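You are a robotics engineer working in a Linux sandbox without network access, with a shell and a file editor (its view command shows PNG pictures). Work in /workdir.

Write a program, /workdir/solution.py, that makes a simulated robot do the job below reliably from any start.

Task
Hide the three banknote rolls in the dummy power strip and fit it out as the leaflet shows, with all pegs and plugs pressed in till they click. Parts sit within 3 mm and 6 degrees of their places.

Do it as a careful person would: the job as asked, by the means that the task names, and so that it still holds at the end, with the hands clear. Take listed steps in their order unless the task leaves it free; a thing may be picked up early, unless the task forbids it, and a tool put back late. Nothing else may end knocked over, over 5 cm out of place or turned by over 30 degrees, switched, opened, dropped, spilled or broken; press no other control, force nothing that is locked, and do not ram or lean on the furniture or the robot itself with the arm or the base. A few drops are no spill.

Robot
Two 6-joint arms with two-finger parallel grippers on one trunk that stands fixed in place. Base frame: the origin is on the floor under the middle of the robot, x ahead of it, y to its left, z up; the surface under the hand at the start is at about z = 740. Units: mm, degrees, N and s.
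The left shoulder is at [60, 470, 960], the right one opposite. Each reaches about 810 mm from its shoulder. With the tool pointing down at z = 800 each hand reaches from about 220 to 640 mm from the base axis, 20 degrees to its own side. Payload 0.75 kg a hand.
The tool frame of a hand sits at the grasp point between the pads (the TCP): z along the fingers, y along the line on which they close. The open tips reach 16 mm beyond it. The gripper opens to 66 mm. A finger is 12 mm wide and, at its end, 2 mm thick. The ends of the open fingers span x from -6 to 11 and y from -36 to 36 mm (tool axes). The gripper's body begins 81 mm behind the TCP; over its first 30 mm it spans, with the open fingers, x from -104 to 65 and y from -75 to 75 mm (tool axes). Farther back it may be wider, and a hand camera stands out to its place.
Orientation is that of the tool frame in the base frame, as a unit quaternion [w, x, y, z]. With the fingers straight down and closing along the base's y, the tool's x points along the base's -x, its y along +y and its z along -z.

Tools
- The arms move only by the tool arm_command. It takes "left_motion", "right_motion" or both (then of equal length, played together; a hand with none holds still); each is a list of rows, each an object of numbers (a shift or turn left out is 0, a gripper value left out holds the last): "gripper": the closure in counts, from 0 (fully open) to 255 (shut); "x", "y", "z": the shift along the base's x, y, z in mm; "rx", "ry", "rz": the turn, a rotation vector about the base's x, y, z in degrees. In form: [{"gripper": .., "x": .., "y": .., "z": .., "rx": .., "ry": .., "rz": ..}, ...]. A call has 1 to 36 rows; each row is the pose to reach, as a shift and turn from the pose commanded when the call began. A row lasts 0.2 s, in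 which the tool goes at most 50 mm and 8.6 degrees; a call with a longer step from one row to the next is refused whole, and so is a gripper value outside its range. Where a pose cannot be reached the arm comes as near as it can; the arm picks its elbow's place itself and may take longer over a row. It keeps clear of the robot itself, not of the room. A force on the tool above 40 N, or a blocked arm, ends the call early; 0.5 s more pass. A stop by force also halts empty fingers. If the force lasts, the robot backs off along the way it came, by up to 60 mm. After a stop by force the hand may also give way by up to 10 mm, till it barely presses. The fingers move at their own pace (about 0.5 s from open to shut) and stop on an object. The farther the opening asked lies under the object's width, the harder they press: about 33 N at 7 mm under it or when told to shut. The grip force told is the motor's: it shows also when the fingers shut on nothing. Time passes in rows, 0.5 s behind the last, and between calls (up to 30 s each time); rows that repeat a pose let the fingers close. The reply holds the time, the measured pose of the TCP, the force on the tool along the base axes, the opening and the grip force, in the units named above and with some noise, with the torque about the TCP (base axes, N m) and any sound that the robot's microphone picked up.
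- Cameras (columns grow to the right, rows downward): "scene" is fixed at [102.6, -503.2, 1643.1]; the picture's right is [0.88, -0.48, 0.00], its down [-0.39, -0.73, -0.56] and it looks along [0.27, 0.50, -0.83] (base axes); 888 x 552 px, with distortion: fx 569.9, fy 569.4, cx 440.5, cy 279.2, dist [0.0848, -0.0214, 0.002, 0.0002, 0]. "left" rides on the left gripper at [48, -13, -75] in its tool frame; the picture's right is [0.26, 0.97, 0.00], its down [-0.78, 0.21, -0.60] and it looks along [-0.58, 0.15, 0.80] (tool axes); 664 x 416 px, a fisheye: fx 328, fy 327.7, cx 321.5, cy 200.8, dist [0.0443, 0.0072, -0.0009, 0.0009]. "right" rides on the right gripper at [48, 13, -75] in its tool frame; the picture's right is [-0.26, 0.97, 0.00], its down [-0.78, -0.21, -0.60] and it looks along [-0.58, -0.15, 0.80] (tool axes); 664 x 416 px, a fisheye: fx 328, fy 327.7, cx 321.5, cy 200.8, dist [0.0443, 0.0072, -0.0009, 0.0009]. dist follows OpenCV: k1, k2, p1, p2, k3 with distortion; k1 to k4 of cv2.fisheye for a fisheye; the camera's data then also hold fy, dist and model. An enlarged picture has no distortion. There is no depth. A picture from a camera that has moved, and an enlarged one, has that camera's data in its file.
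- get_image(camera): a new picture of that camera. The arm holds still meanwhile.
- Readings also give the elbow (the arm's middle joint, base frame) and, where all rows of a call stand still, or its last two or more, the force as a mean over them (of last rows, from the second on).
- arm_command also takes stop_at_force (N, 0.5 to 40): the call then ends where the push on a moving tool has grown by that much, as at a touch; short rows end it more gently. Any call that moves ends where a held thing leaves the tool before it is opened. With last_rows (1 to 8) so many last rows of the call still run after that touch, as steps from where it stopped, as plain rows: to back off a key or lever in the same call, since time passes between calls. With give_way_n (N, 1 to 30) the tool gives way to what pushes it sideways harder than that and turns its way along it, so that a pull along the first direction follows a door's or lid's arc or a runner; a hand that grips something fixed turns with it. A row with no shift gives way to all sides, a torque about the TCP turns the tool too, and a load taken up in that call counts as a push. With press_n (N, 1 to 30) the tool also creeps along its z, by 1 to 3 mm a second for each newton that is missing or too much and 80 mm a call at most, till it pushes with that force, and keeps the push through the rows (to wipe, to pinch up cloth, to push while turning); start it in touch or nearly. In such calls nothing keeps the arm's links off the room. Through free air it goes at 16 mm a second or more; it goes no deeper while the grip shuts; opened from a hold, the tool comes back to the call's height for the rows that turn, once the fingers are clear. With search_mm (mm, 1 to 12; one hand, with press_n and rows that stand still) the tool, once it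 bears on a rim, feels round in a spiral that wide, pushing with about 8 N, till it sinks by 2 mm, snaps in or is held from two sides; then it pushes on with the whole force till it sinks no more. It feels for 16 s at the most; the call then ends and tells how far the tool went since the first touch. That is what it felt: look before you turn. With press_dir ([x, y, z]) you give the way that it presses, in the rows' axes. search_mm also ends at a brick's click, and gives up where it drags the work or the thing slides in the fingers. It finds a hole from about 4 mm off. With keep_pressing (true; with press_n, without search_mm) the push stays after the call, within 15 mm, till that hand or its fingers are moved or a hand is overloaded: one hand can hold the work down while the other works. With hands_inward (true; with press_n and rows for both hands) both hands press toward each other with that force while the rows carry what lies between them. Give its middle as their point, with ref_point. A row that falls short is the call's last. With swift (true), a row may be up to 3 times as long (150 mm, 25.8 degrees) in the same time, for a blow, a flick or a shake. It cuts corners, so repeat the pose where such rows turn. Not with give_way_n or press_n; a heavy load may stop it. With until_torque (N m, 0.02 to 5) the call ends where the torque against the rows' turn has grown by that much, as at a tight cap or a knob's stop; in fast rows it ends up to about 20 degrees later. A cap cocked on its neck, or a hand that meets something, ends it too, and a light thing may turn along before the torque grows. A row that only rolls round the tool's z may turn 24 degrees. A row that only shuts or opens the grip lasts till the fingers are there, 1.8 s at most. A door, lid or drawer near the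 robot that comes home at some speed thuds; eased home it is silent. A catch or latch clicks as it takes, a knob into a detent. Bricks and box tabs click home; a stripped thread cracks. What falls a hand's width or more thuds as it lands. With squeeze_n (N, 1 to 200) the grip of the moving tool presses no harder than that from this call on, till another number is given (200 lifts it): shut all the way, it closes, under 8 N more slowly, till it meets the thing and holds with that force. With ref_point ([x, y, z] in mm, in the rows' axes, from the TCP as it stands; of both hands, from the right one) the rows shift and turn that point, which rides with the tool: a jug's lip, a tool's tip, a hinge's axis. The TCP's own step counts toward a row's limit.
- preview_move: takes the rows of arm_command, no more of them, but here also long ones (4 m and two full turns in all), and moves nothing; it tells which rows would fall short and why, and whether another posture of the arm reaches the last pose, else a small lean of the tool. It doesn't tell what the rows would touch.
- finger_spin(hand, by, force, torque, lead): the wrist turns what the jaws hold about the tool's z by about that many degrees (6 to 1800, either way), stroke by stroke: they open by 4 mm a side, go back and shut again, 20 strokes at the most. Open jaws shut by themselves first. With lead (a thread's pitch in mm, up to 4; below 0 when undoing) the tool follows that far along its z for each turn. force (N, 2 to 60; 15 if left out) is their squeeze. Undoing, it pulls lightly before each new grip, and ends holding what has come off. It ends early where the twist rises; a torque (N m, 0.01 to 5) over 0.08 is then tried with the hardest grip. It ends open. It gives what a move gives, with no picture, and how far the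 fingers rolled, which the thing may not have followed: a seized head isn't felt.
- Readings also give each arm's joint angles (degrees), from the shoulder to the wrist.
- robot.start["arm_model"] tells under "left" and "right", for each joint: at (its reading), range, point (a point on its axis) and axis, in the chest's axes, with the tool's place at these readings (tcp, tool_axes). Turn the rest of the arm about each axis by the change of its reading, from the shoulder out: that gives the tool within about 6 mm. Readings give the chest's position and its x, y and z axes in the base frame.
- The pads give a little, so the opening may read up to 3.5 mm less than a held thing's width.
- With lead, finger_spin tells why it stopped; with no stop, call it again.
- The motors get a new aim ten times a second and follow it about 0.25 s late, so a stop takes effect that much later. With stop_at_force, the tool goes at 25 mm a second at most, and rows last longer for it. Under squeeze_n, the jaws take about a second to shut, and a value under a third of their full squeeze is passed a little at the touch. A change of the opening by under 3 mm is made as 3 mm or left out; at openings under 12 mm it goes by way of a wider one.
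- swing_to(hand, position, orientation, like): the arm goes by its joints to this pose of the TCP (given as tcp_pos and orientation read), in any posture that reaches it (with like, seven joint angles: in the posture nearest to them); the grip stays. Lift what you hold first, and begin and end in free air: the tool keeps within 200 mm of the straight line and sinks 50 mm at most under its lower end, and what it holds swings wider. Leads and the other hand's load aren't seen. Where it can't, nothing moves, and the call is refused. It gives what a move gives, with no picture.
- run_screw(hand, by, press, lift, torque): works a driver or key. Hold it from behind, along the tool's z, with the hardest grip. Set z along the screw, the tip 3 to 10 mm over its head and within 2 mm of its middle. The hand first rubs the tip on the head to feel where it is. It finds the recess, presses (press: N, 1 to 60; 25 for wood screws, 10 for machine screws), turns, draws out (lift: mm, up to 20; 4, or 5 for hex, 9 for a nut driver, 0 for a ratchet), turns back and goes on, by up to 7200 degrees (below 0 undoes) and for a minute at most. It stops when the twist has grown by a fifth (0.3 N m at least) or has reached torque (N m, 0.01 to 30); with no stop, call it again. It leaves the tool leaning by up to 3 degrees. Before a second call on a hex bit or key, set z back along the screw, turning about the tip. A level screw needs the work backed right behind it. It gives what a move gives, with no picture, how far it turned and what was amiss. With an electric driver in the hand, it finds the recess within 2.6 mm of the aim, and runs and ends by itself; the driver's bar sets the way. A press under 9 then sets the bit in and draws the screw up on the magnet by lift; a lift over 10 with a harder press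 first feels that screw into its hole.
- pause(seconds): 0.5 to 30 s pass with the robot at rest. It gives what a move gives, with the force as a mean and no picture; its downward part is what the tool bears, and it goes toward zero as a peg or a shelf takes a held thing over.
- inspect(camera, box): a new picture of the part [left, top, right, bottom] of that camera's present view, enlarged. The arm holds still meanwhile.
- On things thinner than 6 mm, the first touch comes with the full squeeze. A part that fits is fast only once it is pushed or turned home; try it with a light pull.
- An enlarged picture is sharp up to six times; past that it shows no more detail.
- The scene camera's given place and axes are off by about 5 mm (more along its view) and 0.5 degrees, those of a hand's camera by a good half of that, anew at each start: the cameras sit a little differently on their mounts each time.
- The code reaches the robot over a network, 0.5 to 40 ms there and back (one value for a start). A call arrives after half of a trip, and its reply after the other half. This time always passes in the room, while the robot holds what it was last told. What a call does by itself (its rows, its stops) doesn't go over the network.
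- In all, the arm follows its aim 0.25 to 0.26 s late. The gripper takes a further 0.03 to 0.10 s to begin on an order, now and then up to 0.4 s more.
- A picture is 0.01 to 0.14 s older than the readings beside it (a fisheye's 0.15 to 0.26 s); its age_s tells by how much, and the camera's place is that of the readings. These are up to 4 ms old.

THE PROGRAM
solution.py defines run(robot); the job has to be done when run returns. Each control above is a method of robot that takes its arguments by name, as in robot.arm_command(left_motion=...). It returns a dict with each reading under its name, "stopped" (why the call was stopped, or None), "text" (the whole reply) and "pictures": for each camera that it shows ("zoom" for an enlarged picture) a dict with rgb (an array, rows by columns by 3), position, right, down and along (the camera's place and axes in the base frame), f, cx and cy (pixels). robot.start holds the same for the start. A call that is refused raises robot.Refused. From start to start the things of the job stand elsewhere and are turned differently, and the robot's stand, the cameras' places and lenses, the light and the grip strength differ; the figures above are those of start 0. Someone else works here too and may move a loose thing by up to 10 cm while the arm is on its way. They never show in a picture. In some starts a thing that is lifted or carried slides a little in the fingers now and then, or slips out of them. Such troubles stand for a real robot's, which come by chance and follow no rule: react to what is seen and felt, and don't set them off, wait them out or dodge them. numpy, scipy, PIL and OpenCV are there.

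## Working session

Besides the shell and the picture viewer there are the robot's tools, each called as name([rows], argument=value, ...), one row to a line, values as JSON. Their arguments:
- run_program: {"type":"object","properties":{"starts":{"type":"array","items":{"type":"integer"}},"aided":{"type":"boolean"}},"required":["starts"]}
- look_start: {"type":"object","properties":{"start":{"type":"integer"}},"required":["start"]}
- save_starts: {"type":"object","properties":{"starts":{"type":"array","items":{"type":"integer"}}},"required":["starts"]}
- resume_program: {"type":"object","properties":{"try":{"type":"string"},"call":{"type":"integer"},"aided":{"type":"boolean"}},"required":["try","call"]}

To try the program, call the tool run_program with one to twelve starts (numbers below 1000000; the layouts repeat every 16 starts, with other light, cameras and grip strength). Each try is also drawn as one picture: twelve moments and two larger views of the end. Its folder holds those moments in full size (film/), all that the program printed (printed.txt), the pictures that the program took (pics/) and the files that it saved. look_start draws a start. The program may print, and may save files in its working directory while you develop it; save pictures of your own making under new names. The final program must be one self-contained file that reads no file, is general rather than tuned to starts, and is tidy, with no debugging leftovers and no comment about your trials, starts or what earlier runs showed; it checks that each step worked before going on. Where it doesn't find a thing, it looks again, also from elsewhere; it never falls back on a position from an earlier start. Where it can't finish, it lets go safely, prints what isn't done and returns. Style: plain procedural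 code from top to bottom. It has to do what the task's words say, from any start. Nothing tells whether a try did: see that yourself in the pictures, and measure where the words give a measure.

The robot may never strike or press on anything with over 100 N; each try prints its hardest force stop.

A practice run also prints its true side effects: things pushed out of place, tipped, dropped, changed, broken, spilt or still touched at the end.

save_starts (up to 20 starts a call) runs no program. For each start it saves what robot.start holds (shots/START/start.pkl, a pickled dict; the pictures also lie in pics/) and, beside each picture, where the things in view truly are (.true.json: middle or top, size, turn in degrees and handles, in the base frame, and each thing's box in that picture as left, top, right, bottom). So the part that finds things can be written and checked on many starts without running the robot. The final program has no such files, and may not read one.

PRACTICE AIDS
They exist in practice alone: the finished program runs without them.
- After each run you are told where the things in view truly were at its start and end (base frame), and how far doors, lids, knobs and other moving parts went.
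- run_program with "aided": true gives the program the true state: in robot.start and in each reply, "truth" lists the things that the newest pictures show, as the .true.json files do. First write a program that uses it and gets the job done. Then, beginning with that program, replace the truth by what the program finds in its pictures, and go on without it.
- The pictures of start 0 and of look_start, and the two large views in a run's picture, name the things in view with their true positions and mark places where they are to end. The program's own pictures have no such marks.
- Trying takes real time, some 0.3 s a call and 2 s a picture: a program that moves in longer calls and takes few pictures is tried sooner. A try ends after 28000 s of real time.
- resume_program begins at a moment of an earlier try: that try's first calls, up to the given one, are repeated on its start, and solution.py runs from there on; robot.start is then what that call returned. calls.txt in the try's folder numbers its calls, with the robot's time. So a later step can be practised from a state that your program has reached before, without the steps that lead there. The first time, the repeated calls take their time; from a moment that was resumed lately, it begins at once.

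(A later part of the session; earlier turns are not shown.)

```bash
cd /workdir; cat src/a_geometry.py src/b_parts.py
```

```text
import itertools
import time

import cv2
import numpy as np
from scipy.spatial import ConvexHull
from scipy.spatial.transform import Rotation

# ---------------------------------------------------------------- frames
# Lengths are in mm and angles in degrees. A pose is a 4 x 4 matrix; a step is a shift and a rotation vector.

EX, EY, EZ = np.eye(3)
RANDOM = np.random.default_rng(1)


def frame(rot=np.eye(3), pos=(0, 0, 0)):
    pose = np.eye(4)
    pose[:3, :3] = rot
    pose[:3, 3] = pos
    return pose


def shift(*pos):
    return frame(pos=np.hstack(pos))


def turn(axis, degrees):
    return frame(cv2.Rodrigues(np.radians(degrees) * np.asarray(axis, float))[0])


def inverse(pose):
    rot = pose[:3, :3].T
    return frame(rot, -rot @ pose[:3, 3])


def apply(pose, points):
    return np.asarray(points, float) @ pose[:3, :3].T + pose[:3, 3]


def length(vectors):
    return np.sqrt(np.sum(np.square(vectors), -1))


def unit(vectors):
    return vectors / np.maximum(length(vectors), 1e-9)[..., None]


def motion(pivot, step):
    """The rigid motion that turns about the pivot and then shifts."""
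    return shift(pivot + step[:3]) @ turn(step[3:], 1) @ shift(-pivot)


def nudged(pose, step):
    return motion(pose[:3, 3], step) @ pose


def step_between(start, end):
    rot = Rotation.from_matrix(end[:3, :3] @ start[:3, :3].T)
    return np.r_[end[:3, 3] - start[:3, 3], rot.as_rotvec(degrees=True)]


def distance(a, b):
    """How far two poses are apart, in mm and in degrees."""
    return length(step_between(a, b).reshape(2, 3))


def spread(*sigmas):
    """A step's covariance from six standard deviations, or from one for its shift and one for its turn."""
    return np.diag(np.repeat(sigmas, 6 // len(sigmas)) ** 2.0)


# ---------------------------------------------------------------- shapes
# A shape has convex solids, which hide and collide, and samples of its edges, of its turned outlines
# and of its coloured faces, which are compared with pictures. A body is a shape with a pose.

# Mean and spread of log(red / green), log(blue / green) and log(brightness), each less that of the board.
TINTS = {'board': (0, -0.01, -0.05, 0.03, 0.06, 0.35), 'wood': (0.05, -0.22, 0.15, 0.04, 0.09, 0.5),
         'grey': (-0.17, 0.15, 0.42, 0.03, 0.06, 0.28), 'white': (-0.13, 0.08, 0.7, 0.03, 0.08, 0.27),
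         'black': (-0.15, 0.14, -0.5, 0.05, 0.07, 0.3), 'red': (0.8, -0.02, -0.15, 0.2, 0.1, 0.3),
         'yellow': (0.05, -0.95, 0.15, 0.07, 0.2, 0.3), 'green': (-0.74, -0.3, -0.1, 0.13, 0.08, 0.3),
         'blue': (-0.6, 0.61, 0, 0.08, 0.09, 0.25), 'note': (-0.39, 0.37, 0.35, 0.09, 0.09, 0.27),
         'pink': (0.22, 0.23, 0.38, 0.06, 0.07, 0.28), 'teal': (-0.82, 0.17, 0.12, 0.17, 0.07, 0.33),
         'purple': (0.18, 0.62, -0.12, 0.06, 0.15, 0.3)}
COLOURS = list(TINTS)


def new_shape():
    return {'corners': [], 'planes': [], 'edges': [], 'outlines': [], 'faces': []}


def finished(shape):
    sizes = {'corners': (24, 3), 'planes': (14, 4), 'edges': (14,), 'outlines': (7,), 'faces': (8,)}
    return {key: np.array(shape[key], float).reshape((-1,) + size) for key, size in sizes.items()}


def fractions(span, pitch):
    count = max(1, int(span / pitch + 0.43))
    return (np.arange(count) + 0.5) / count


def grid(*axes):
    return np.array(list(itertools.product(*axes)), float)


def add_solid(shape, corners):
    planes = ConvexHull(corners).equations
    repeated = np.tril(planes[:, :3] @ planes[:, :3].T > 0.99999, -1).any(1)
    shape['corners'].append(np.resize(corners, (24, 3)))
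    shape['planes'].append(np.resize(planes[~repeated], (14, 4)))


def add_block(shape, low, high):
    add_solid(shape, grid(*zip(low, high)))


def add_edge(shape, start, end, normal_a, normal_b, radius=0.0, pitch=2.5):
    """A straight edge between two faces, rounded with the radius."""
    start, end = np.array(start, float), np.array(end, float)
    span = length(end - start)
    for t in fractions(span, pitch):
        shape['edges'].append(np.r_[start + t * (end - start), (end - start) / span, normal_a, normal_b, radius, pitch])


def add_patch(shape, low, high, normal, colour, pitch=4.0):
    for point in grid(*[a + (b - a) * fractions(abs(b - a), pitch) for a, b in zip(low, high)]):
        shape['faces'].append(np.r_[point, normal, COLOURS.index(colour), pitch ** 2])


def add_box_edges(shape, low, high, radius=0.0, pitch=2.5, without=None):
    """A box's edges; `without` is the z side (-1 or 1) whose edges do not show."""
    middle, half, axes = np.add(low, high) / 2, np.subtract(high, low) / 2 - radius, np.eye(3)
    for along, sign_a, sign_b in itertools.product(range(3), (-1, 1), (-1, 1)):
        a, b = sign_a * axes[(along + 1) % 3], sign_b * axes[(along + 2) % 3]
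        if a[2] + b[2] != without:
            centre, reach = middle + (a + b) * half, axes[along] * half
            add_edge(shape, centre - reach, centre + reach, a, b, radius, pitch)


def add_box(shape, low, high, colour, radius=0.0, pitch=2.5, without=None):
    add_block(shape, np.add(low, 0.3 * radius), np.subtract(high, 0.3 * radius))
    add_box_edges(shape, low, high, radius, pitch, without)
    middle, half = np.add(low, high) / 2, np.subtract(high, low) / 2
    for normal in np.vstack([np.eye(3), -np.eye(3)]):
        if normal[2] != without:
            centre, reach = middle + normal * half, (1 - np.abs(normal)) * (half - radius / 2)
            add_patch(shape, centre - reach, centre + reach, normal, colour, 2 * pitch)


def add_opening(shape, x, y, half_x, half_y, z, pitch=3.0):
    """The rim of a rectangular pocket in a level face."""
    for side in (-1, 1):
        add_edge(shape, (x + side * half_x, y - half_y, z), (x + side * half_x, y + half_y, z), EZ, -side * EX, 0, pitch)
        add_edge(shape, (x - half_x, y + side * half_y, z), (x + half_x, y + side * half_y, z), EZ, -side * EY, 0, pitch)


def add_ring(shape, x, y, z, radius, up=1, hole=False, pitch=2.0, rounding=0.0):
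    """The level rim of a cylinder or of a hole."""
    for angle in 2 * np.pi * fractions(2 * np.pi * radius, pitch):
        radial = np.array([np.cos(angle), np.sin(angle), 0])
        shape['edges'].append(np.r_[np.array([x, y, z - up * rounding]) + (radius - rounding) * radial, np.cross(EZ, radial),
                                    up * EZ, up * EZ if hole else radial, rounding, pitch])


def add_turned(shape, x, y, profile, colour, pitch=2.0):
    """A surface of revolution about an upright axis, from (z, radius) pairs going upward."""
    for (z0, r0), (z1, r1) in zip(profile, profile[1:]):
        span = np.hypot(z1 - z0, r1 - r0)
        out, up = (z1 - z0) / span, (r0 - r1) / span
        add_solid(shape, np.array([(x + r * np.cos(a), y + r * np.sin(a), z)
                                   for z, r in ((z0, r0), (z1, r1)) for a in np.arange(12) * np.pi / 6]))
        for t in fractions(span, pitch):
            shape['outlines'].append([x, y, z0 + t * (z1 - z0), r0 + t * (r1 - r0), out, up, pitch])
        for t in fractions(span, 2 * pitch):
            radius = r0 + t * (r1 - r0)
            angles = 2 * np.pi * fractions(max(2 * np.pi * radius, 16 * pitch), 2 * pitch)
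            for c, s in zip(np.cos(angles), np.sin(angles)):
                shape['faces'].append([x + radius * c, y + radius * s, z0 + t * (z1 - z0), out * c, out * s, up,
                                       COLOURS.index(colour), 4 * np.pi * radius * pitch / len(angles)])


def solids_of(bodies):
    """The corners and the planes of all solids of the bodies."""
    return (np.concatenate([apply(pose, shape['corners']) for shape, pose in bodies]),
            np.concatenate([shape['planes'] @ inverse(pose) for shape, pose in bodies]))


def hidden(points, eye, bodies):
    """Which points have a solid between them and the eye."""
    corners, planes = solids_of(bodies)
    centres = corners.mean(1)
    radii = length(corners - centres[:, None]).max(1)
    ways = points - eye
    along = unit(ways) @ (centres - eye).T
    i, j = np.nonzero((length(centres - eye) ** 2 - along ** 2 < radii ** 2) & (along - radii < length(ways)[:, None]))
    slopes = (planes[j, :, :3] @ ways[i, :, None])[..., 0] + 1e-9
    crossings = -(planes @ np.r_[eye, 1])[j] / slopes
    enter, leave = np.where(slopes < 0, crossings, 0).max(1), np.where(slopes > 0, crossings, 1).min(1)
    blocked = np.zeros(len(points), bool)
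    blocked[i[np.maximum(enter, 0) < np.minimum(leave, 1)]] = True
    return blocked


# ---------------------------------------------------------------- the things of the job
# All places are given in the board's frame, which lies on the board's surface under the middle of the
# strip's base, with y along the strip toward its dark end.

PITCH = 54.0
PEG_HOLE = 148.1
BASE_TOP = 30.0
TABLE = -8.0
PLUG_HOLDERS = [(x, y) for x in (30, -65) for y in (-240, -325)]
PEG_HOLDERS = [(-170, -240), (-170, -300)]
STICK_HOLDER = (-170, -365, 13)
ROLL_HOLDERS = [(x, 245) for x in (40, -20, -80)]
ROLL_CRADLES = [(0, 82), (0, 0), (0, -82)]


def add_cradle(shape, x, y, floor, colour):
    for end in (-1, 1):
        for centre, half in (((0, 35), (5.7, 1.2)), ((-13.2, 21.6), (1.2, 1.2)), ((13.2, 21.6), (1.2, 1.2))):
            middle = np.array([x + centre[0], y + end * centre[1]])
            add_box(shape, np.r_[middle - half, floor], np.r_[middle + half, floor + 11], colour, 0, 3, without=-1)


def board_shape():
    shape = new_shape()
    add_block(shape, (-234.5, -419.4, TABLE), (84.2, 419.4, 0))
    add_box_edges(shape, (-234.5, -419.4, TABLE), (84.2, 419.4, 0), 0, 6, without=-1)
    add_opening(shape, -75.1, 0, 154.2, 414.3, 0, 6)
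    add_patch(shape, (-222, -407, 0), (72, 407, 0), EZ, 'board', 20)
    add_box_edges(shape, (-29, -162, 0), (29, 162, BASE_TOP), 0, 4, without=-1)
    add_opening(shape, 0, 0, 26.6, 134.2, BASE_TOP, 4)
    add_block(shape, (-29, -162, 0), (29, 162, 4))
    for side in (-1, 1):
        add_block(shape, (26.6 * side, -162, 0), (29 * side, 162, BASE_TOP))
        add_block(shape, (-29, 134.2 * side, 0), (29, 162 * side, BASE_TOP))
        add_ring(shape, 0, PEG_HOLE * side, BASE_TOP, 3.4, hole=True)
        add_edge(shape, (29 * side, -138, 0), (29 * side, 138, 0), side * EX, -EZ, 0, 4)
    for x, y in PLUG_HOLDERS:
        add_box(shape, (x - 13, y - 18, 0), (x + 13, y + 18, 20), 'wood', 0.4, 4)
        for side in (-1, 1):
            add_ring(shape, x, y + 9.5 * side, 20, 3, hole=True)
    for x, y in PEG_HOLDERS:
        add_box(shape, (x - 11, y - 11, 0), (x + 11, y + 11, 35), 'wood', 0.4, 4)
        add_ring(shape, x, y, 35, 3.8, hole=True)
    for holder, cradle in zip(ROLL_HOLDERS, ROLL_CRADLES):
        add_cradle(shape, *holder, 0, 'wood')
        add_cradle(shape, *cradle, 4, 'white')
    x, y, z = STICK_HOLDER
    add_box(shape, (x - 9, y - 13, 0), (x + 9, y + 13, z), 'wood', 0.4, 4)
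    return finished(shape)


def add_grid(shape, half, bottom, top, colour):
    """The rails, ribs and pierced ends round a row of five square openings."""
    borders = [-162] + [k * PITCH + side * half for k in range(-2, 3) for side in (-1, 1)] + [162]
    for y0, y1 in zip(borders[::2], borders[1::2]):
        add_block(shape, (-29, y0, bottom), (29, y1, top))
        add_patch(shape, (-24, y0 + 2, top), (24, y1 - 2, top), EZ, colour, 10)
    for k in range(-2, 3):
        add_opening(shape, 0, k * PITCH, half, half, top, 4)
    for side in (-1, 1):
        add_block(shape, (side * half, -162, bottom), (side * 29, 162, top))
        add_patch(shape, (side * half, -160, top), (side * 29, 160, top), EZ, colour, 10)
        add_ring(shape, 0, side * PEG_HOLE, top, 3.7, hole=True)


def deck_shape():
    shape = new_shape()
    add_box_edges(shape, (-29, -162, 4.3), (29, 162, 16), 0, 4)
    add_block(shape, (-26, -133, 0), (26, 133, 5))
    add_block(shape, (-29, -162, 5), (29, 162, 9.6))
    add_grid(shape, 21.6, 9.6, 16, 'grey')
    return finished(shape)


def face_frame_shape():
    shape = new_shape()
    add_box_edges(shape, (-29, -162, 0), (29, 162, 12), 0, 4)
    add_grid(shape, 19.2, 0, 12, 'white')
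    return finished(shape)


def insert_shape(colour):
    shape = new_shape()
    add_box(shape, (-21, -21, 0), (21, 21, 6), colour, 0.5)
    add_box(shape, (-18.5, -18.5, 6), (18.5, 18.5, 23.5), colour, 0.3, without=-1)
    if colour == 'black':
        add_box(shape, (-12, -8, 22.5), (12, 8, 28), 'red', 1, without=-1)
    else:
        for side in (-1, 1):
            add_ring(shape, 0, 9.5 * side, 23.5, 2.55, hole=True, pitch=0.8)
    return finished(shape)


def roll_shape():
    shape = new_shape()
    add_turned(shape, 0, 0, [(-32.3, 10), (-31.3, 11), (31.3, 11), (32.3, 10)], 'note')
    for side in (-1, 1):
        add_ring(shape, 0, 0, 32.2 * side, 10.4, side)
    return finished(shape)


def peg_shape():
    shape = new_shape()
    add_turned(shape, 0, 0, [(-34.1, 1), (-30.7, 2.9), (0, 2.9)], 'black', 1.5)
    add_turned(shape, 0, 0, [(0, 9), (9.1, 9), (11, 7.5)], 'black', 1.5)
    add_ring(shape, 0, 0, -34.1, 1, -1, pitch=1)
    add_ring(shape, 0, 0, -31.9, 2.9, -1, pitch=1, rounding=1.6)
    add_ring(shape, 0, 0, 0, 8.9, -1)
    add_ring(shape, 0, 0, 10, 9, rounding=1.6)
    add_ring(shape, 0, 0, 11, 7.5)
    add_patch(shape, (-5, -5, 11), (5, 5, 11), EZ, 'black')
    return finished(shape)


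def plug_shape(name):
    shape = new_shape()
    for side in (-1, 1):
        add_turned(shape, 0, 9.5 * side, [(-19, 0.8), (-17, 2), (0, 2)], 'grey', 1.5)
        add_ring(shape, 0, 9.5 * side, -19, 0.8, -1, pitch=1)
    if name == 'charger':
        add_box(shape, (-13, -18, 0), (13, 18, 42), 'white', 0.7)
        add_opening(shape, 0, 0, 2.75, 6.4, 42, 1.5)
    elif name == 'adaptor':
        add_box(shape, (-16, -21, 0), (16, 21, 48), 'black', 3)
    elif name == 'repeller':
        add_box(shape, (-20, -20, 0), (20, 20, 30), 'teal', 4)
    else:
        dome = [(23 + 19 * np.sin(a), 19 * np.cos(a)) for a in np.radians(np.arange(0, 89, 11))]
        add_turned(shape, 0, 0, [(0, 20), (18, 20)], 'pink')
        add_turned(shape, 0, 0, [(18, 19)] + dome, 'white')
        add_ring(shape, 0, 0, 0, 20, -1)
        add_ring(shape, 0, 0, 18, 20)
        add_patch(shape, (-13, -13, 0), (13, 13, 0), -EZ, 'pink', 6)
    return finished(shape)


def stick_shape():
    shape = new_shape()
    add_box(shape, (-2.25, -6, -11), (2.25, 6, 0), 'grey', 0, 1.5, without=1)
    add_box(shape, (-4.5, -8.5, 0), (4.5, 8.5, 22), 'purple', 1, 2)
    add_box(shape, (-4.5, -8.5, 22), (4.5, 8.5, 46), 'white', 2.5, 2)
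    return finished(shape)


def leaflet_shape():
    shape = new_shape()
    add_block(shape, (0, -210, 0), (3, 210, 297))
    add_box_edges(shape, (0, -210, 0), (3, 210, 297), 0, 8)
    return finished(shape)


def block_shape(*blocks):
    shape = new_shape()
    for low, high in blocks:
        add_block(shape, low, high)
    return finished(shape)


def finger_shape(side):
    """A finger in the tool's frame, with its inner face at y = 0."""
    sections = [(16, -0.8, 9.4, 0, 2.5), (-10, -11, 15, 2, 16.5), (-40, -22, 23, 5, 27), (-66, -26, 26, 5, 28)]
    shape = new_shape()
    for pair in zip(sections, sections[1:]):
        add_solid(shape, np.vstack([grid((x0, x1), (side * y0, side * y1), [z]) for z, x0, x1, y0, y1 in pair]))
    return finished(shape)


def finger_lines(width):
    """The edges of the fingers that their own camera sees as outlines."""
    shape = new_shape()
    for side in (-1, 1):
        for start, end, outward in (((8.3, 0, 16), (0.4, 0, 16), (0, -1, 0)), ((9.7, 3.3, 14), (14.7, 12.6, -10), (1, 1, 0)),
                                    ((-1.3, 0.2, 14), (-16.8, 4.5, -29), (0, -1, 0))):
            start, end = (np.add(point, (0, width / 2, 0)) * (1, side, 1) for point in (start, end))
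            sight = unit(start - (48, 0, -75))
            normal = unit(np.cross(end - start, sight))
            normal *= np.sign(normal @ np.multiply(outward, (1, side, 1)))
            add_edge(shape, start, end, unit(normal - sight), unit(normal + sight), 0, 1.5)
    return finished(shape)


BOARD = (board_shape(), frame())
LEAFLET = leaflet_shape()
STAND = block_shape(((-240, -595, 790), (174, 595, 835)), ((-260, -70, 835), (-110, 70, 1600)))
WALL = block_shape(((-800, 630, TABLE), (500, 700, 900)))
BASE = block_shape(((-31, -164, 0), (31, 164, BASE_TOP + 1)))
PINCH = np.array([4.3, 0, 12])
FINGERS = {side: finger_shape(side) for side in (-1, 1)}
PALM = block_shape(((-38, -75, -104), (31, 75, -66)), ((-114, -36, -133), (-30, 36, -93)),
                   ((-30, -30, -225), (30, 30, -104)))
LENS = block_shape(((31, -25, -112), (67, 25, -69)))
LINK = block_shape(((-30, -32, -40), (330, 32, 40)))


def new_part(name, shape, colours, rests, sites, folds, seat, under, depth, drop=0.0, clicks=False, homes=()):
    """Rests are (tilt, roll) pairs, sites are (height, line of the jaws, width, extra depth) and folds count its symmetry.

    The seat is its final pose, in the frame of the part under it or else in the board's. It goes in by the depth
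    and may be let go of from as high as the drop. Homes are poses in which it is worth looking for first.
    """
    faces = shape['faces']
    middle = np.average(faces[:, :3], 0, faces[:, 7]) * EZ
    points = np.vstack([shape['corners'].reshape(-1, 3), faces[:, :3]])
    rests = [turn(EY, tilt) @ turn(EZ, roll) @ shift(-middle) for tilt, roll in rests]
    return {'name': name, 'shape': shape, 'colours': [COLOURS.index(colour) for colour in colours], 'middle': middle,
            'points': points[ConvexHull(points).vertices], 'radius': length(points - middle).max(),
            'rests': [shift(0, 0, -apply(rest, points)[:, 2].min()) @ rest for rest in rests], 'sites': sites,
            'twins': np.array([turn(EZ, 360 * k / folds) for k in range(folds)]), 'seat': seat, 'under': under,
            'depth': depth, 'drop': drop, 'clicks': clicks, 'homes': list(homes), 'round': name == 'night light',
            'pose': None, 'last': None, 'via': None, 'doubt': None, 'seated': False, 'pressed': 0, 'clicked': False, 'setbacks': 0}


def box_sites(heights, across_x, across_y, tall=None):
    """Sites across the sides at these heights, and from end to end where the height is given."""
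    ends = [(tall / 2, EZ, tall, 0), (tall / 2, -EZ, tall, 0)] if tall else []
    return [(z, line, width, 0) for z in heights for line, width in ((EX, across_x), (EY, across_y))] + ends


def new_parts():
    parts, lying = [], [(90, 0), (90, 90)]
    for k, (cradle, holder) in enumerate(zip(ROLL_CRADLES, ROLL_HOLDERS)):
        parts.append(new_part('roll %d' % (k + 1), roll_shape(), ['note'], [(90, 0), (0, 0)],
                              [(z, EY, 22, 0) for z in (0, 10, -10, 20, -20)], 36, shift(cradle, 15) @ turn(EX, 90), None, 11, 18,
                              homes=[shift(holder, 11) @ turn(EX, 90)]))
    parts.append(new_part('deck', deck_shape(), ['grey'], [(0, 0)], [], 2, shift(0, 0, BASE_TOP - 4.3), None, 4.3,
                          homes=[shift(-93, 0, 0)]))
    for k, colour in enumerate(('black', 'red', 'yellow', 'green', 'blue')):
        parts.append(new_part(colour + ' socket' if k else 'switch', insert_shape(colour), [colour] + ['red'] * (k == 0),
                              [(0, 0), (180, 0), (98, 0), (98, 90)], box_sites([17, 20], 37, 37) + box_sites([4], 42, 42, 23.5), 2,
                              shift(0, (2 - k) * PITCH, 9.6), 'deck', 6.4, 2))
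    parts.append(new_part('frame', face_frame_shape(), ['white'], [(0, 0)], [], 2, shift(0, 0, 16), 'deck', 17.1,
                          homes=[shift(-185, 0, 0)]))
    peg_sites = [(5.5, EY, 18, 0), (7, EY, 18, 0), (5.5, EY, 18, 2.5), (-10, EY, 5.8, 3.2), (-22, EY, 5.8, 3.2), (-22, EY, 5.8, 1)]
    for side, name in ((1, 'left peg'), (-1, 'right peg')):
        parts.append(new_part(name, peg_shape(), ['black'], [(90, 0), (78, 0), (180, 0)], peg_sites, 36,
                              shift(0, side * PEG_HOLE, 12), 'frame', 34.1, 1, True, [shift(holder, 35) for holder in PEG_HOLDERS]))
    round_sites = [(z, turn(EZ, heading)[:3, 0], width, 0) for z, width in ((10, 40), (23, 38)) for heading in range(0, 180, 15)]
    for name, colour, rests, sites, socket in (
            ('charger', 'white', lying + [(180, 0)], box_sites([12, 23, 33], 26, 36, 42), 'red'),
            ('adaptor', 'black', lying + [(180, 0)], box_sites([14, 27, 38], 32, 42, 48), 'yellow'),
            ('night light', 'pink', [(93, roll) for roll in range(0, 180, 30)] + [(45, 0), (61, 90)], round_sites, 'green'),
            ('repeller', 'teal', lying + [(180, 0), (45, 0), (61, 90)], box_sites([12, 20], 40, 40, 30), 'blue')):
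        parts.append(new_part(name, plug_shape(name), [colour], rests, sites, 2, shift(0, 0, 23.5), socket + ' socket', 19, 1,
                              True, [shift(holder, 20) for holder in PLUG_HOLDERS]))
    parts.append(new_part('stick', stick_shape(), ['purple'], lying, box_sites([10, 18, 27, 36], 9, 17), 2, shift(0, 0, 42),
                          'charger', 11, 1, True, [shift(STICK_HOLDER)]))
    return {part['name']: part for part in parts}
```

```bash
cd /workdir; cat src/c_vision.py
```

```text
# ---------------------------------------------------------------- cameras and edge fitting


def new_view(picture):
    u, _, vt = np.linalg.svd(np.array([picture['right'], picture['down'], picture['along']], float).T)
    return {'pose': frame(u @ vt, picture['position']), 'rgb': np.asarray(picture['rgb'], np.float32),
            'focal': np.array([picture['f'], picture.get('fy', picture['f'])], float),
            'centre': np.array([picture['cx'], picture['cy']], float),
            'model': picture.get('model'), 'dist': picture.get('dist'), 'screens': []}


def distorted(view, xy):
    r2 = xy[..., :1] ** 2 + xy[..., 1:] ** 2
    k = view['dist']
    if view['model'] == 'fisheye':
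        r = np.sqrt(r2) + 1e-9
        t = np.arctan(r)
        return xy * (t / r * np.polyval([k[3], k[2], k[1], k[0], 1], t * t))
    if view['model'] == 'radial':
        r2 = np.minimum(r2, 2.0)
        tangential = 2 * xy[..., :1] * xy[..., 1:] * [k[2], k[3]] + (r2 + 2 * xy ** 2) * [k[3], k[2]]
        return xy * np.polyval([k[4], k[1], k[0], 1], r2) + tangential
    return xy


def project(view, points):
    local = apply(inverse(view['pose']), points)
    return distorted(view, local[..., :2] / np.maximum(local[..., 2:], 1.0)) * view['focal'] + view['centre']


def pixels_per_mm(view, points):
    return view['focal'][0] / length(points - view['pose'][:3, 3])


def in_picture(view, points):
    pixels = project(view, points)
    ahead = unit(points - view['pose'][:3, 3]) @ view['pose'][:3, 2] > 0.45
    return ahead & np.all((pixels > 3) & (pixels < np.array(view['rgb'].shape[1::-1]) - 4), -1)


def sample(image, pixels):
    flat = np.asarray(pixels, np.float32).reshape(-1, 2)
    padded = np.resize(flat, (len(flat) // 2048 + 1, 2048, 2))
    values = cv2.remap(image, padded, None, cv2.INTER_LINEAR, borderMode=cv2.BORDER_REPLICATE)
    return values.reshape((-1,) + image.shape[2:])[:len(flat)].reshape(pixels.shape[:-1] + image.shape[2:])


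def contour(shape, pose, eye):
    """The edge samples that face the eye, as rows of point, outward normal, length and outline flag."""
    eye = apply(inverse(pose), eye)
    edges = shape['edges']
    sight = unit(eye - edges[:, :3])
    face_a, face_b = np.sum(edges[:, 6:9] * sight, 1), np.sum(edges[:, 9:12] * sight, 1)
    bisector = unit(edges[:, 6:9] + edges[:, 9:12])
    normal = np.cross(edges[:, 3:6], sight)
    seen_length = length(normal)
    normal = unit(normal) * np.where(np.sum(normal * bisector, 1) < 0, -1, 1)[:, None]
    outline = np.minimum(face_a, face_b) <= 0
    facing = (seen_length > 0.25) & np.where(outline, np.maximum(face_a, face_b) > 0.03,
                                             (np.minimum(face_a, face_b) > 0.15) & (edges[:, 12] < 1.6))
    points = edges[:, :3] + edges[:, 12:13] * np.where(outline[:, None], normal, bisector)
    rows = [np.c_[points, normal, seen_length * edges[:, 13], outline][facing]]
    turned = shape['outlines']
    sight = eye - turned[:, :3]
    cosine = (turned[:, 3] - turned[:, 5] * sight[:, 2] / turned[:, 4]) / (length(sight[:, :2]) + 1e-6)
    for side in (-1, 1) if len(turned) else ():
        angle = np.arctan2(sight[:, 1], sight[:, 0]) + side * np.arccos(cosine.clip(-1, 1))
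        radial = np.c_[np.cos(angle), np.sin(angle), 0 * angle]
        rows.append(np.c_[turned[:, :3] + turned[:, 3:4] * radial, turned[:, 4:5] * radial + turned[:, 5:6] * EZ,
                          turned[:, 6] * length(unit(sight)[:, :2]), np.ones(len(turned))][np.abs(cosine) < 0.98])
    return moved_samples(pose, np.vstack(rows))


def moved_samples(pose, rows):
    return np.c_[apply(pose, rows[:, :3]), rows[:, 3:6] @ pose[:3, :3].T, rows[:, 6:]]


def visible_edges(view, bodies, screens):
    eye = view['pose'][:3, 3]
    edges = np.vstack([contour(shape, pose, eye) for shape, pose in bodies])
    edges = edges[in_picture(view, edges[:, :3])]
    lifted = edges[:, :3] + 0.5 * edges[:, 3:6] * edges[:, 7:8] + unit(eye - edges[:, :3])
    return edges[~hidden(lifted, eye, bodies + screens + view['screens'])]


def visible_faces(view, bodies, screens):
    """The face samples in view, as rows of point, normal, colour and area seen."""
    eye = view['pose'][:3, 3]
    faces = np.vstack([moved_samples(pose, shape['faces']) for shape, pose in bodies])
    sight = unit(eye - faces[:, :3])
    facing = np.sum(sight * faces[:, 3:6], 1)
    faces[:, 7] *= facing
    keep = (facing > 0.12) & in_picture(view, faces[:, :3])
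    return faces[keep][~hidden((faces[:, :3] + 1.5 * sight)[keep], eye, bodies + screens + view['screens'])]


def edge_pixels(view, edges):
    """Where the edge samples fall in the picture, and the direction across them there."""
    pixels = project(view, edges[:, :3])
    return pixels, unit(project(view, edges[:, :3] + 0.1 * edges[:, 3:6]) - pixels)


def find_edges(view, pixels, across, reach):
    """For each sample, the offset (pixels, across the edge) of the best step in the picture, and its weight."""
    stride = max(0.7, reach / 10)
    offsets = stride * np.arange(-int(reach / stride) - 3, int(reach / stride) + 4)
    line = pixels[:, None] + offsets[:, None] * across[:, None]
    along = across[:, None, ::-1] * [1, -1]
    profile = sum(sample(view['rgb'], line + t * along) for t in (-1.8, -0.6, 0.6, 1.8)) / 4
    change = length(profile[:, 3:] + profile[:, 2:-1] - profile[:, 1:-2] - profile[:, :-3]) / 2
    contrast = change / (profile.mean((1, 2))[:, None] + 16)
    offsets = (offsets[1:-2] + offsets[2:-1]) / 2
    peaks = (change[:, 1:-1] >= change[:, :-2]) & (change[:, 1:-1] > change[:, 2:])
    merit = peaks * np.tanh(contrast[:, 1:-1] / 0.4) * np.exp(-(offsets[1:-1] / reach) ** 2)
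    best, rows = np.argmax(merit, 1) + 1, np.arange(len(pixels))
    before, peak, after = (change[rows, best + d] for d in (-1, 0, 1))
    between = np.clip(0.5 * (before - after) / np.minimum(before - 2 * peak + after, -1e-6), -1, 1)
    weight = np.clip((contrast[rows, best] - 0.04) / 0.2, 0, 1) * (merit[rows, best - 1] > 0)
    return offsets[best] + stride * between, weight


def pixel_slopes(view, points, pivot):
    """Pixel motion of the points per mm of shift and per degree of turn about the pivot."""
    per_mm = np.moveaxis(project(view, points + 0.01 * np.eye(3)[:, None]) - project(view, points), 0, -1) / 0.01
    return np.concatenate([per_mm, np.radians(np.cross((points - pivot)[:, None], per_mm))], -1)


def edge_distances(view):
    """For eight directions, each pixel's distance from the nearest edge that runs that way."""
    if 'distances' not in view:
        smooth = cv2.GaussianBlur(np.log(view['rgb'] + 16), (0, 0), 0.9)
        dx, dy = cv2.Sobel(smooth, -1, 1, 0), cv2.Sobel(smooth, -1, 0, 1)
        xx, yy, xy = np.sum(dx * dx, 2), np.sum(dy * dy, 2), np.sum(dx * dy, 2)
        angle, strength = 0.5 * np.arctan2(2 * xy, xx - yy), 500 * np.sqrt(xx + yy)
        ridge = cv2.Canny((strength * np.cos(angle)).astype(np.int16), (strength * np.sin(angle)).astype(np.int16),
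                          110, 220, L2gradient=True) > 0
        view['distances'] = np.stack([
            cv2.distanceTransform((~(ridge & (np.abs(np.cos(angle - k * np.pi / 8)) > 0.93))).astype(np.uint8),
                                  cv2.DIST_L2, 3) for k in range(8)]).clip(0, 200)
    return view['distances']


def cells(image, pixels):
    """Row and column indices of the pixels, kept inside the image."""
    column, row = np.moveaxis(np.rint(pixels).astype(np.int32), -1, 0)
    return row.clip(0, image.shape[0] - 1), column.clip(0, image.shape[1] - 1)


def on_edges(view, pixels, across, blur):
    """How well (0 to 1) each pixel lies on an edge of its own direction."""
    bins = np.round(np.arctan2(across[:, 1], across[:, 0]) * 8 / np.pi).astype(int) % 8
    return 1 / (1 + (edge_distances(view)[(bins,) + cells(view['rgb'], pixels)] / blur) ** 2)


def thinned(rows, count):
    return rows[np.unique(np.linspace(0, len(rows) - 1, count).astype(int))] if len(rows) > count else rows


def search_step(sights, pivot, covariance):
    """The step, within the covariance, that lays the edge samples of each (view, edges) on its picture's edges."""
    sights = [(view, thinned(edges, 240)) for view, edges in sights]
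    root = np.linalg.cholesky(covariance + 1e-9 * np.eye(6))
    scales = [np.median(length(length(pixel_slopes(view, edges[:, :3], pivot) @ root))) for view, edges in sights]
    if max(scales) < 2.5:
        return np.zeros(6)
    count = int(np.clip(60 * max(scales), 300, 2500))
    tries, scatter = np.vstack([np.zeros(6), 1.2 * RANDOM.normal(size=(count, 6))]), 0.5
    while True:
        steps = tries @ root.T
        rots = np.swapaxes(Rotation.from_rotvec(steps[:, 3:], degrees=True).as_matrix(), 1, 2)
        score = -0.003 * np.sum(tries ** 2, 1)
        for (view, edges), scale in zip(sights, scales):
            pixels = project(view, (edges[:, :3] - pivot) @ rots + (pivot + steps[:, None, :3]))
            agreement = on_edges(view, pixels, edge_pixels(view, edges)[1], max(1.2, 0.5 * scatter * scale))
            score += agreement.sum(1) / sum(len(rows) for _, rows in sights)
        best = np.argsort(-score)[:max(8, int(60 * scatter))]
        if scatter * max(scales) <= 3:
            return steps[best[0]]
        scatter *= 0.62
        parents = tries[best]
        tries = np.vstack([parents, parents[RANDOM.integers(len(parents), size=count // 2)]
                           + scatter * RANDOM.normal(size=(count // 2, 6))])


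def fit(views, bodies, screens, pivot, covariance):
    """Fit the bodies, as one rigid group that may move about the pivot within the covariance, to the views.

    Returns the step, the information that the pictures gave about it, the number of edge samples in view
    and the share of them that matched.
    """
    step, information, matched = np.zeros(6), np.zeros((6, 6)), np.zeros(0)
    firmness = np.linalg.inv(covariance + 1e-9 * np.eye(6))
    for reaches in ((), (5, 3.5), (2.5, 2, 2)):
        move = motion(pivot, step)
        moved = [(shape, move @ pose) for shape, pose in bodies]
        sights = [(view, moved_samples(inverse(move), visible_edges(view, moved, screens))) for view in views]
        sights = [(view, thinned(edges, 1500)) for view, edges in sights if len(edges) > 5]
        if not sights:
            return np.zeros(6), np.zeros((6, 6)), 0, 0.0
        if not reaches:
            step = search_step(sights, pivot, covariance)
        for reach in reaches:
            information, pull, matched = np.zeros((6, 6)), -firmness @ step, []
            for view, edges in sights:
                edges = moved_samples(motion(pivot, step), edges)
                pixels, across = edge_pixels(view, edges)
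                offset, weight = find_edges(view, pixels, across, reach)
                slopes = np.einsum('ni,nij->nj', across, pixel_slopes(view, edges[:, :3], pivot + step[:3]))
                noise = np.hypot(0.5, 0.2 * pixels_per_mm(view, edges[:, :3]))
                matched.extend((np.abs(offset) < 1.8 * noise) & (weight > 0.1))
                weight = weight / (1 + (offset / np.maximum(0.35 * reach, noise)) ** 2) ** 2 / (2 * noise) ** 2
                information += slopes.T @ (slopes * weight[:, None])
                pull += slopes.T @ (offset * weight)
            step = step + np.linalg.solve(information + firmness, pull)
    return step, information, len(matched), np.mean(matched)
```

```bash
cd /workdir; cat src/d_kinematics.py src/e_arms.py
```

```text
# ---------------------------------------------------------------- arm kinematics

HANDS = ('left', 'right')
SIDE = {'left': 1, 'right': -1}
ARM = {}
DOWNWARD = frame(np.diag([-1.0, 1, -1]))


def learn_links(hand, reading):
    model = reading['arm_model'][hand]
    points, angles = np.array(model['point']), model['at']
    upper = points[3] - points[1]
    ARM[hand] = {'shoulder': points[1] + np.round(reading['chest position']),
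                 'upper': length(upper), 'fore': length(points[5] - points[3]),
                 'tool': length(model['tcp'] - points[5]),
                 'crook': np.degrees(np.arctan2(np.hypot(*upper[:2]), upper[2])) - angles[1]}


def spin(axis, degrees):
    """Rotation matrices about a coordinate axis (0, 1 or 2) for an array of angles."""
    c, s = np.cos(np.radians(degrees)), np.sin(np.radians(degrees))
    i, j = (axis + 1) % 3, (axis + 2) % 3
    rot = np.zeros(np.shape(degrees) + (3, 3))
    rot[..., axis, axis], rot[..., i, i], rot[..., j, j], rot[..., j, i], rot[..., i, j] = 1, c, c, s, -s
    return rot


def chain(hand, q):
    """Tool pose, joint axes and a point on each axis, for the joint angles q."""
    arm, side = ARM[hand], SIDE[hand]
    waist = spin(2, -side * q[0])
    elbow = arm['shoulder'] + arm['upper'] * (waist @ spin(1, q[1] + arm['crook']))[:, 2]
    fore = waist @ spin(1, q[1] + q[2] - 90)
    wrist = elbow + arm['fore'] * fore[:, 0]
    rolled = fore @ spin(0, -side * q[3])
    tool = rolled @ spin(1, q[4]) @ spin(0, -side * q[5]) @ spin(1, 90)
    axes = [-side * EZ, waist[:, 1], waist[:, 1], -side * fore[:, 0], rolled[:, 1], -side * tool[:, 2]]
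    points = [arm['shoulder'], arm['shoulder'], elbow, wrist, wrist, wrist]
    return frame(tool, wrist + arm['tool'] * tool[:, 2]), np.array(axes), np.array(points)


def forward(hand, q):
    return chain(hand, q)[0]


def jacobian(hand, q, point=None):
    """Shift (mm) of the point and turn (degrees) of the tool per degree of each joint."""
    pose, axes, points = chain(hand, q)
    lever = (pose[:3, 3] if point is None else point) - points
    return np.vstack([np.radians(np.cross(axes, lever)).T, axes.T])


def backward(hand, poses):
    """Joint angles (elbow up, wrist bent downward) for an array of tool poses, and the reach to spare."""
    arm, side = ARM[hand], SIDE[hand]
    wrist = poses[..., :3, 3] - arm['tool'] * poses[..., :3, 2] - arm['shoulder']
    level, span = np.hypot(wrist[..., 0], wrist[..., 1]), length(wrist)
    a, b = arm['upper'], arm['fore']
    bend = np.degrees(np.arccos(np.clip((span ** 2 - a * a - b * b) / (2 * a * b), -1, 1)))
    lift = np.degrees(np.arccos(np.clip((span ** 2 + a * a - b * b) / (2 * a * span), -1, 1)))
    azimuth = np.degrees(np.arctan2(wrist[..., 1], wrist[..., 0]))
    shoulder = np.degrees(np.arctan2(level, wrist[..., 2])) - lift - arm['crook']
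    elbow = bend + arm['crook']
    fore = spin(2, azimuth) @ spin(1, shoulder + elbow - 90)
    rest = np.swapaxes(fore, -1, -2) @ poses[..., :3, :3] @ spin(1, -90)
    pitch = np.degrees(np.arccos(np.clip(rest[..., 0, 0], -1, 1)))
    roll_a = np.degrees(np.arctan2(rest[..., 1, 0], -rest[..., 2, 0]))
    roll_b = np.degrees(np.arctan2(rest[..., 0, 1], rest[..., 0, 2]))
    return np.stack([-side * azimuth, shoulder, elbow, -side * roll_a, pitch, -side * roll_b], -1), a + b - span


def read_pose(hand, reading):
    w, x, y, z = reading[hand + '_orientation']
    return frame(Rotation.from_quat([x, y, z, w]).as_matrix(), reading[hand + '_tcp_pos'])


def read_joints(hand, reading):
    """The joint readings, sharpened with the finer reading of the tool's place."""
    q = np.delete(reading[hand + '_joint angles'], 2)
    weights = np.array([0.5, 0.5, 0.5, 1, 1, 1])
    slope = jacobian(hand, q) * weights[:, None]
    miss = step_between(forward(hand, q), read_pose(hand, reading)) * weights
    return q + np.linalg.solve(slope.T @ slope + np.eye(6), slope.T @ miss)


# ---------------------------------------------------------------- where the hands truly are
# The readings err by the stand's place, by joint offsets, by the joints' flex under gravity and by a small
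# local rest. A Kalman filter learns these errors from every picture of a hand's camera.

ROBOT = {}
PLACE, OFFSETS, FLEX, LOCAL = (slice(k, k + 6) for k in range(0, 24, 6))
ERROR_MEANS = np.r_[np.zeros(12), 0, -0.3, 0.5, 1.7, 1.7, 0, np.zeros(6)]
ERROR_SIGMAS = np.r_[8, 7, 7, 0.3, 0.3, 0.5, 0.9, 0.9, 0.8, 2.3, 1.4, 2.5, 0, 0.7, 0.7, 0.8, 1, 0, 0.9, 0.9, 0.9, 0.25, 0.25, 0.25]


def levers(hand, q):
    """The lever of the hand's weight about each joint, as a share of a link's length."""
    pose, axes, points = chain(hand, q)
    return -np.cross(axes, apply(pose, (0, 0, -110)) - points)[:, 2] / 300


def stand_pose(hand):
    return motion(np.zeros(3), ARM[hand]['error'][PLACE]) @ ROBOT['stand']


def bent(hand, q):
    error = ARM[hand]['error']
    return q + error[OFFSETS] + error[FLEX] * levers(hand, q)


def tool_pose(hand, q=None):
    """The true pose of the tool in the board's frame, for the joint readings q or else the present ones."""
    q = ARM[hand]['joints'] if q is None else q
    return nudged(stand_pose(hand) @ forward(hand, bent(hand, q)), ARM[hand]['error'][LOCAL])


def joints_for(hand, pose):
    true = backward(hand, inverse(stand_pose(hand)) @ nudged(pose, -ARM[hand]['error'][LOCAL]))[0]
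    q = true
    for _ in range(3):
        q = q + true - bent(hand, q)
    return q


def carried(lever):
    """How a step about one point reads about another point, which lies the lever away from it."""
    return np.block([[np.eye(3), np.radians(np.cross(np.eye(3), lever)).T], [np.zeros((3, 3)), np.eye(3)]])


def error_slopes(hand, point):
    """The tool's step about the point per unit of each error."""
    q = ARM[hand]['joints']
    joints = jacobian(hand, bent(hand, q), apply(inverse(stand_pose(hand)), point))
    return np.hstack([carried(point), joints, joints * levers(hand, q), carried(point - tool_pose(hand)[:3, 3])])


def add_doubt(hand, which, mm, degrees):
    ARM[hand]['doubt'][which, which] += spread(mm, degrees)


def take_readings(reply):
    ROBOT['clock'] = reply['clock']
    for hand in HANDS:
        arm, q = ARM[hand], read_joints(hand, reply)
        keep = np.ones(24)
        keep[LOCAL] = np.exp(-length(q - arm['joints']) / 40)
        arm['error'] = arm['error'] * keep
        arm['doubt'] = arm['doubt'] * np.outer(keep, keep) + np.diag((1 - keep ** 2) * ERROR_SIGMAS ** 2)
        arm['joints'], arm['width'] = q, reply[hand + '_grip_width']
        arm['wrench'] = np.r_[reply.get(hand + '_mean force', reply[hand + '_ft_force']), 1000 * np.array(reply[hand + '_moment'])]


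def learn_arms(start):
    for hand in HANDS:
        learn_links(hand, start)
        q = read_joints(hand, start)
        ARM[hand].update(joints=q, aim=q + sag(hand, q), error=ERROR_MEANS, doubt=np.diag(ERROR_SIGMAS ** 2), load=None,
                         camera=inverse(forward(hand, q)) @ new_view(start['pictures'][hand])['pose'],
                         width=start[hand + '_grip_width'])


def gripper_bodies(pose, width):
    return [(PALM, pose)] + [(FINGERS[side], pose @ shift(0, side * width / 2, 0)) for side in (-1, 1)]


def link_bodies(hand, q):
    _, axes, points = chain(hand, bent(hand, q))
    bodies = [(LENS, tool_pose(hand, q))]
    for start, end in ((points[1], points[2]), (points[2], points[3])):
        along = unit(end - start)
        bodies.append((LINK, stand_pose(hand) @ frame(np.c_[along, axes[1], np.cross(along, axes[1])], start)))
    return bodies


def robot_bodies(camera):
    """What of the robot can stand in the way of that camera."""
    bodies = [(STAND, ROBOT['stand'])]
    for hand in HANDS:
        bodies += gripper_bodies(tool_pose(hand), ARM[hand]['width'])[camera == hand:]
        bodies += link_bodies(hand, ARM[hand]['joints']) if camera != hand else []
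    return bodies


# ---------------------------------------------------------------- moving the arms
# A joint stays put until its aim leads it by more than its friction, so each aim is set that much ahead.

FRICTION = np.array([0.18, 0.17, 0.38, 0.15, 0.27, 0.21])
LOAD_FRICTION = np.array([0, 0.63, 0.13, 0, 0, 0])
CREEP = np.array([0.1, 0.02, 0.15, 0.04, 0.12, 0.1])
SAG = np.array([0, -0.75, -0.3, 0, 0, 0])
ROW_KEYS = ('x', 'y', 'z', 'rx', 'ry', 'rz')


class Setback(Exception):
    """A step did not work out, so the hands back off and it is taken up anew."""


def call(control, **arguments):
    """Use a control of the robot, take its readings and count the clicks that it heard."""
    try:
        reply = getattr(ROBOT['api'], control)(**arguments)
    except ROBOT['api'].Refused as refusal:
        raise Setback(str(refusal))
    heard = ' '.join(line for line in reply['text'].splitlines() if line.startswith('heard'))
    ROBOT['clicks'] += 'snap' in heard or 'click' in heard
    if control == 'arm_command':
        take_readings(reply)
    return reply


def sag(hand, q):
    return SAG * levers(hand, q)


def play(hand, q=None):
    """By how much each joint's aim may differ from it before it moves."""
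    return FRICTION + LOAD_FRICTION * np.abs(levers(hand, ARM[hand]['joints'] if q is None else q))


def lead(hand):
    """By how much each joint's aim is ahead of it."""
    arm = ARM[hand]
    return arm['aim'] - arm['joints'] - sag(hand, arm['joints'])


def idle_lead(hand):
    return lead(hand).clip(-play(hand), play(hand))


def learn_lead(hand, before, gain):
    """After a move in free air, the joints that turned are at the end of their play and the others within it."""
    turned = ARM[hand]['joints'] - before
    surely = np.clip((np.abs(turned) - CREEP * play(hand)) / 0.3, 0, 1)
    ARM[hand]['aim'] = ARM[hand]['aim'] + gain * (surely * np.sign(turned) * play(hand) * (1 - CREEP)
                                                  + (1 - surely) * idle_lead(hand) - lead(hand))


def closure(width):
    """The gripper's counts for an opening."""
    return int(round(np.interp(width, [0, 5.9, 18.9, 35, 50, 66], [255, 230, 180, 120, 60, 0])))


def command(poses, width=None, **options):
    """Send each hand its list of aims, given as poses in the robot's base frame. Returns why it stopped, or None."""
    for first in range(0, len(next(iter(poses.values()))), 36):
        for hand, path in poses.items():
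            start = forward(hand, ARM[hand]['aim'])
            rows = [dict(zip(ROW_KEYS, step_between(start, pose).round(3).tolist())) for pose in path[first:first + 36]]
            if width is not None:
                rows[0]['gripper'] = closure(width)
            options[hand + '_motion'] = rows
        stopped = call('arm_command', **options)['stopped']
        for hand, path in poses.items():
            ARM[hand]['aim'] = ARM[hand]['joints'] if stopped else backward(hand, path[first:first + 36][-1])[0]
        if stopped and 'left the tool' in stopped:
            raise Setback('it slipped out of the fingers')
        if stopped:
            return stopped
    return None


def follow(paths, width=None, pace=1.0):
    """Take each hand through its joint waypoints, in free air."""
    aims, before = {}, {}
    for hand, path in paths.items():
        q, ahead, aims[hand] = ARM[hand]['joints'], lead(hand).clip(-play(hand), play(hand)) / play(hand), [ARM[hand]['aim']]
        for goal in path:
            ahead = np.where(np.abs(goal - q) > 0.03, np.sign(goal - q), ahead)
            aims[hand] += [p + sag(hand, p) + ahead * play(hand, p) for p in np.linspace(q, goal, 2 + int(length(goal - q) / 8))]
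            q = goal
        before[hand] = np.where((q - ARM[hand]['joints']) * ahead > 1.5, ahead, 0)
    spans = {}
    for hand, path in aims.items():
        poses = [forward(hand, aim) for aim in path]
        spans[hand] = np.cumsum([0] + [1e-6 + max(*distance(a, b) / (40, 7), np.abs(p - q).max() / 7)
                                       for a, b, p, q in zip(poses, poses[1:], path, path[1:])])
    longest = max(span[-1] for span in spans.values()) / pace
    speeds = np.minimum(1, 0.2 * np.minimum(2 * np.arange(1, 4 + int(longest + 1)), np.arange(3 + int(longest + 1), 0, -1)))
    shares = np.r_[np.cumsum(speeds) / speeds.sum(), 1, 1]
    stopped = command({hand: [forward(hand, np.array([np.interp(share * spans[hand][-1], spans[hand], column)
                                                      for column in np.transpose(aims[hand])])) for share in shares]
                       for hand in paths}, width)
    if stopped:
        raise Setback(stopped)
    for hand in paths:
        learn_lead(hand, ARM[hand]['joints'] - before[hand], 1)


def straight(goals, **options):
    """Move each tool on a straight line to its goal."""
    steps = {hand: step_between(tool_pose(hand), goal) for hand, goal in goals.items()}
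    count = 1 + int(max(length(step) for step in steps.values()) / 15)
    follow({hand: [joints_for(hand, nudged(tool_pose(hand), step * k / count)) for k in range(1, count + 1)]
            for hand, step in steps.items()}, **options)


def nudge(goals, spots, free=True):
    """Bring a spot of each tool (in its own frame) to where it is at the goal, by a pure shift of the aim.

    Small turns of the aim are not followed well, so the shift is solved from how the joints take up their play.
    """
    poses, before = {}, {hand: ARM[hand]['joints'] for hand in goals}
    for hand, goal in goals.items():
        q, ahead, spot, slack = before[hand], lead(hand), apply(tool_pose(hand), spots[hand]), play(hand)
        wanted = apply(goal, spots[hand]) - spot
        slopes = jacobian(hand, bent(hand, q), apply(inverse(stand_pose(hand)), spot))[:3]
        turns = np.linalg.inv(jacobian(hand, ARM[hand]['aim']))[:, :3]
        wanted, offsets = wanted * min(1, 15 / (length(wanted) + 1e-6)), np.zeros((1, 3))
        for scatter in (4 + length(wanted) / 2) * 0.62 ** np.arange(12):
            offsets = np.vstack([offsets, offsets[RANDOM.integers(len(offsets), size=400)] + scatter * RANDOM.normal(size=(400, 3))])
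            after = ahead + offsets @ turns.T
            moves = after - (1 - CREEP) * after.clip(-slack, slack)
            costs = length((moves @ slopes.T - wanted) * (1, 1, 0.5)) ** 2 + 0.15 * length(moves * length(slopes.T)) + 0.002 * length(offsets) ** 2 / (1 + length(wanted))
            offsets = offsets[np.argsort(costs)[:10]]
        poses[hand] = [shift(offsets[0]) @ forward(hand, ARM[hand]['aim'])] * 4
    stopped = command(poses)
    for hand in goals if free and not stopped else ():
        learn_lead(hand, before[hand], 0.6)
    return not stopped


def misses(goals, spots):
    return np.array([apply(tool_pose(hand), spots[hand]) - apply(goal, spots[hand]) for hand, goal in goals.items()])


def settle(goals, spots, tolerance, tries=5):
    """Nudge the spots until each is within the tolerance of its goal; a miss in height counts less."""
    for _ in range(tries):
        off = [hand for hand, miss in zip(goals, misses(goals, spots)) if length(miss * (1, 1, 0.35)) > tolerance]
        if not off or not nudge({hand: goals[hand] for hand in off}, spots):
            break
    return length(misses(goals, spots) * (1, 1, 0.35)).max()


def set_width(hands, width, **options):
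    command({hand: [forward(hand, ARM[hand]['aim'])] * 4 for hand in hands}, width, **options)


# ---------------------------------------------------------------- pushing
# Under a push each joint lags behind its aim, and it bends a little more than its reading shows.

STIFFNESS = np.radians([110, 240, 215, 50, 50, 10])
GIVE = np.array([0.03, 0.005, 0.025, 0.42, 0.42, 0.5])
PUSH_STEPS = (4, 4, 4, 3, 3, 2, 2, 2, 2, 0, 2, 2, 0)


def skid(hand):
    """How far (x, y) the tool skids for each mm that its aim goes below what it bears on."""
    slopes = jacobian(hand, ARM[hand]['joints'])[:3]
    compliance = slopes / STIFFNESS @ slopes[2]
    return compliance[:2] / compliance[2]


def relax(hands, spring=0.0):
    """Take back what the aims lead by and the joints will spring back by, so that the hands stop pushing."""
    aims = {hand: ARM[hand]['aim'] - lead(hand) + 0.5 * idle_lead(hand) - spring for hand in hands}
    command({hand: [forward(hand, aim) for aim in np.linspace(ARM[hand]['aim'], aims[hand], 6)[[1, 2, 3, 4, 5, 5]]] for hand in hands})


def bear_down(hand, goal, spot):
    """Push a spot of the tool straight down toward its goal, harder and harder until it clicks. Returns whether it did.

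    The aims make up for the bending, so that the tool keeps its place and its turn. A step without more force rocks it.
    """
    clicks, force, torques, trim = ROBOT['clicks'], 0.0, np.zeros(6), np.zeros(6)
    for step in PUSH_STEPS:
        q = ARM[hand]['joints']
        height = (apply(tool_pose(hand, q - GIVE * torques), spot) - apply(goal, spot))[2]
        say('   push', force, 'read', ARM[hand]['wrench'] * [1, 1, 1, .001, .001, .001], 'off', apply(tool_pose(hand, q - GIVE * torques), spot) - apply(goal, spot), step_between(goal, tool_pose(hand, q - GIVE * torques))[3:], 'trim', trim)
        if ROBOT['clicks'] > clicks or height < -7:
            break
        trim = np.clip(trim + 0.6 * (force > 0) * (joints_for(hand, shift(0, 0, height) @ goal) + GIVE * torques - q), -2, 2)
        force += np.clip((38 - length(ARM[hand]['wrench'][:3])) / 1.3, -1, step)
        torques = -np.degrees(jacobian(hand, q, apply(forward(hand, q), spot))[2]) * force / 1000
        wanted = joints_for(hand, shift(0, 0, height - 1) @ goal) + GIVE * torques
        aim = wanted + trim + sag(hand, q) + torques / STIFFNESS + play(hand) * np.tanh((wanted - q) / 0.12)
        poses = [forward(hand, p) for p in np.linspace(ARM[hand]['aim'], aim, 4)[1:]]
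        rocks = [motion(apply(poses[-1], spot), np.r_[0, 0, 0, 2.5 * np.cos(a), 2.5 * np.sin(a), 0]) @ poses[-1] for a in np.arange(14) / 2]
        if command({hand: poses + rocks * (step == 0) + poses[-1:] * 3}):
            break
    relax([hand], GIVE * torques + 0.5 * idle_lead(hand))
    for side in HANDS:
        add_doubt(side, PLACE, 1, 0.1)
    return ROBOT['clicks'] > clicks
```

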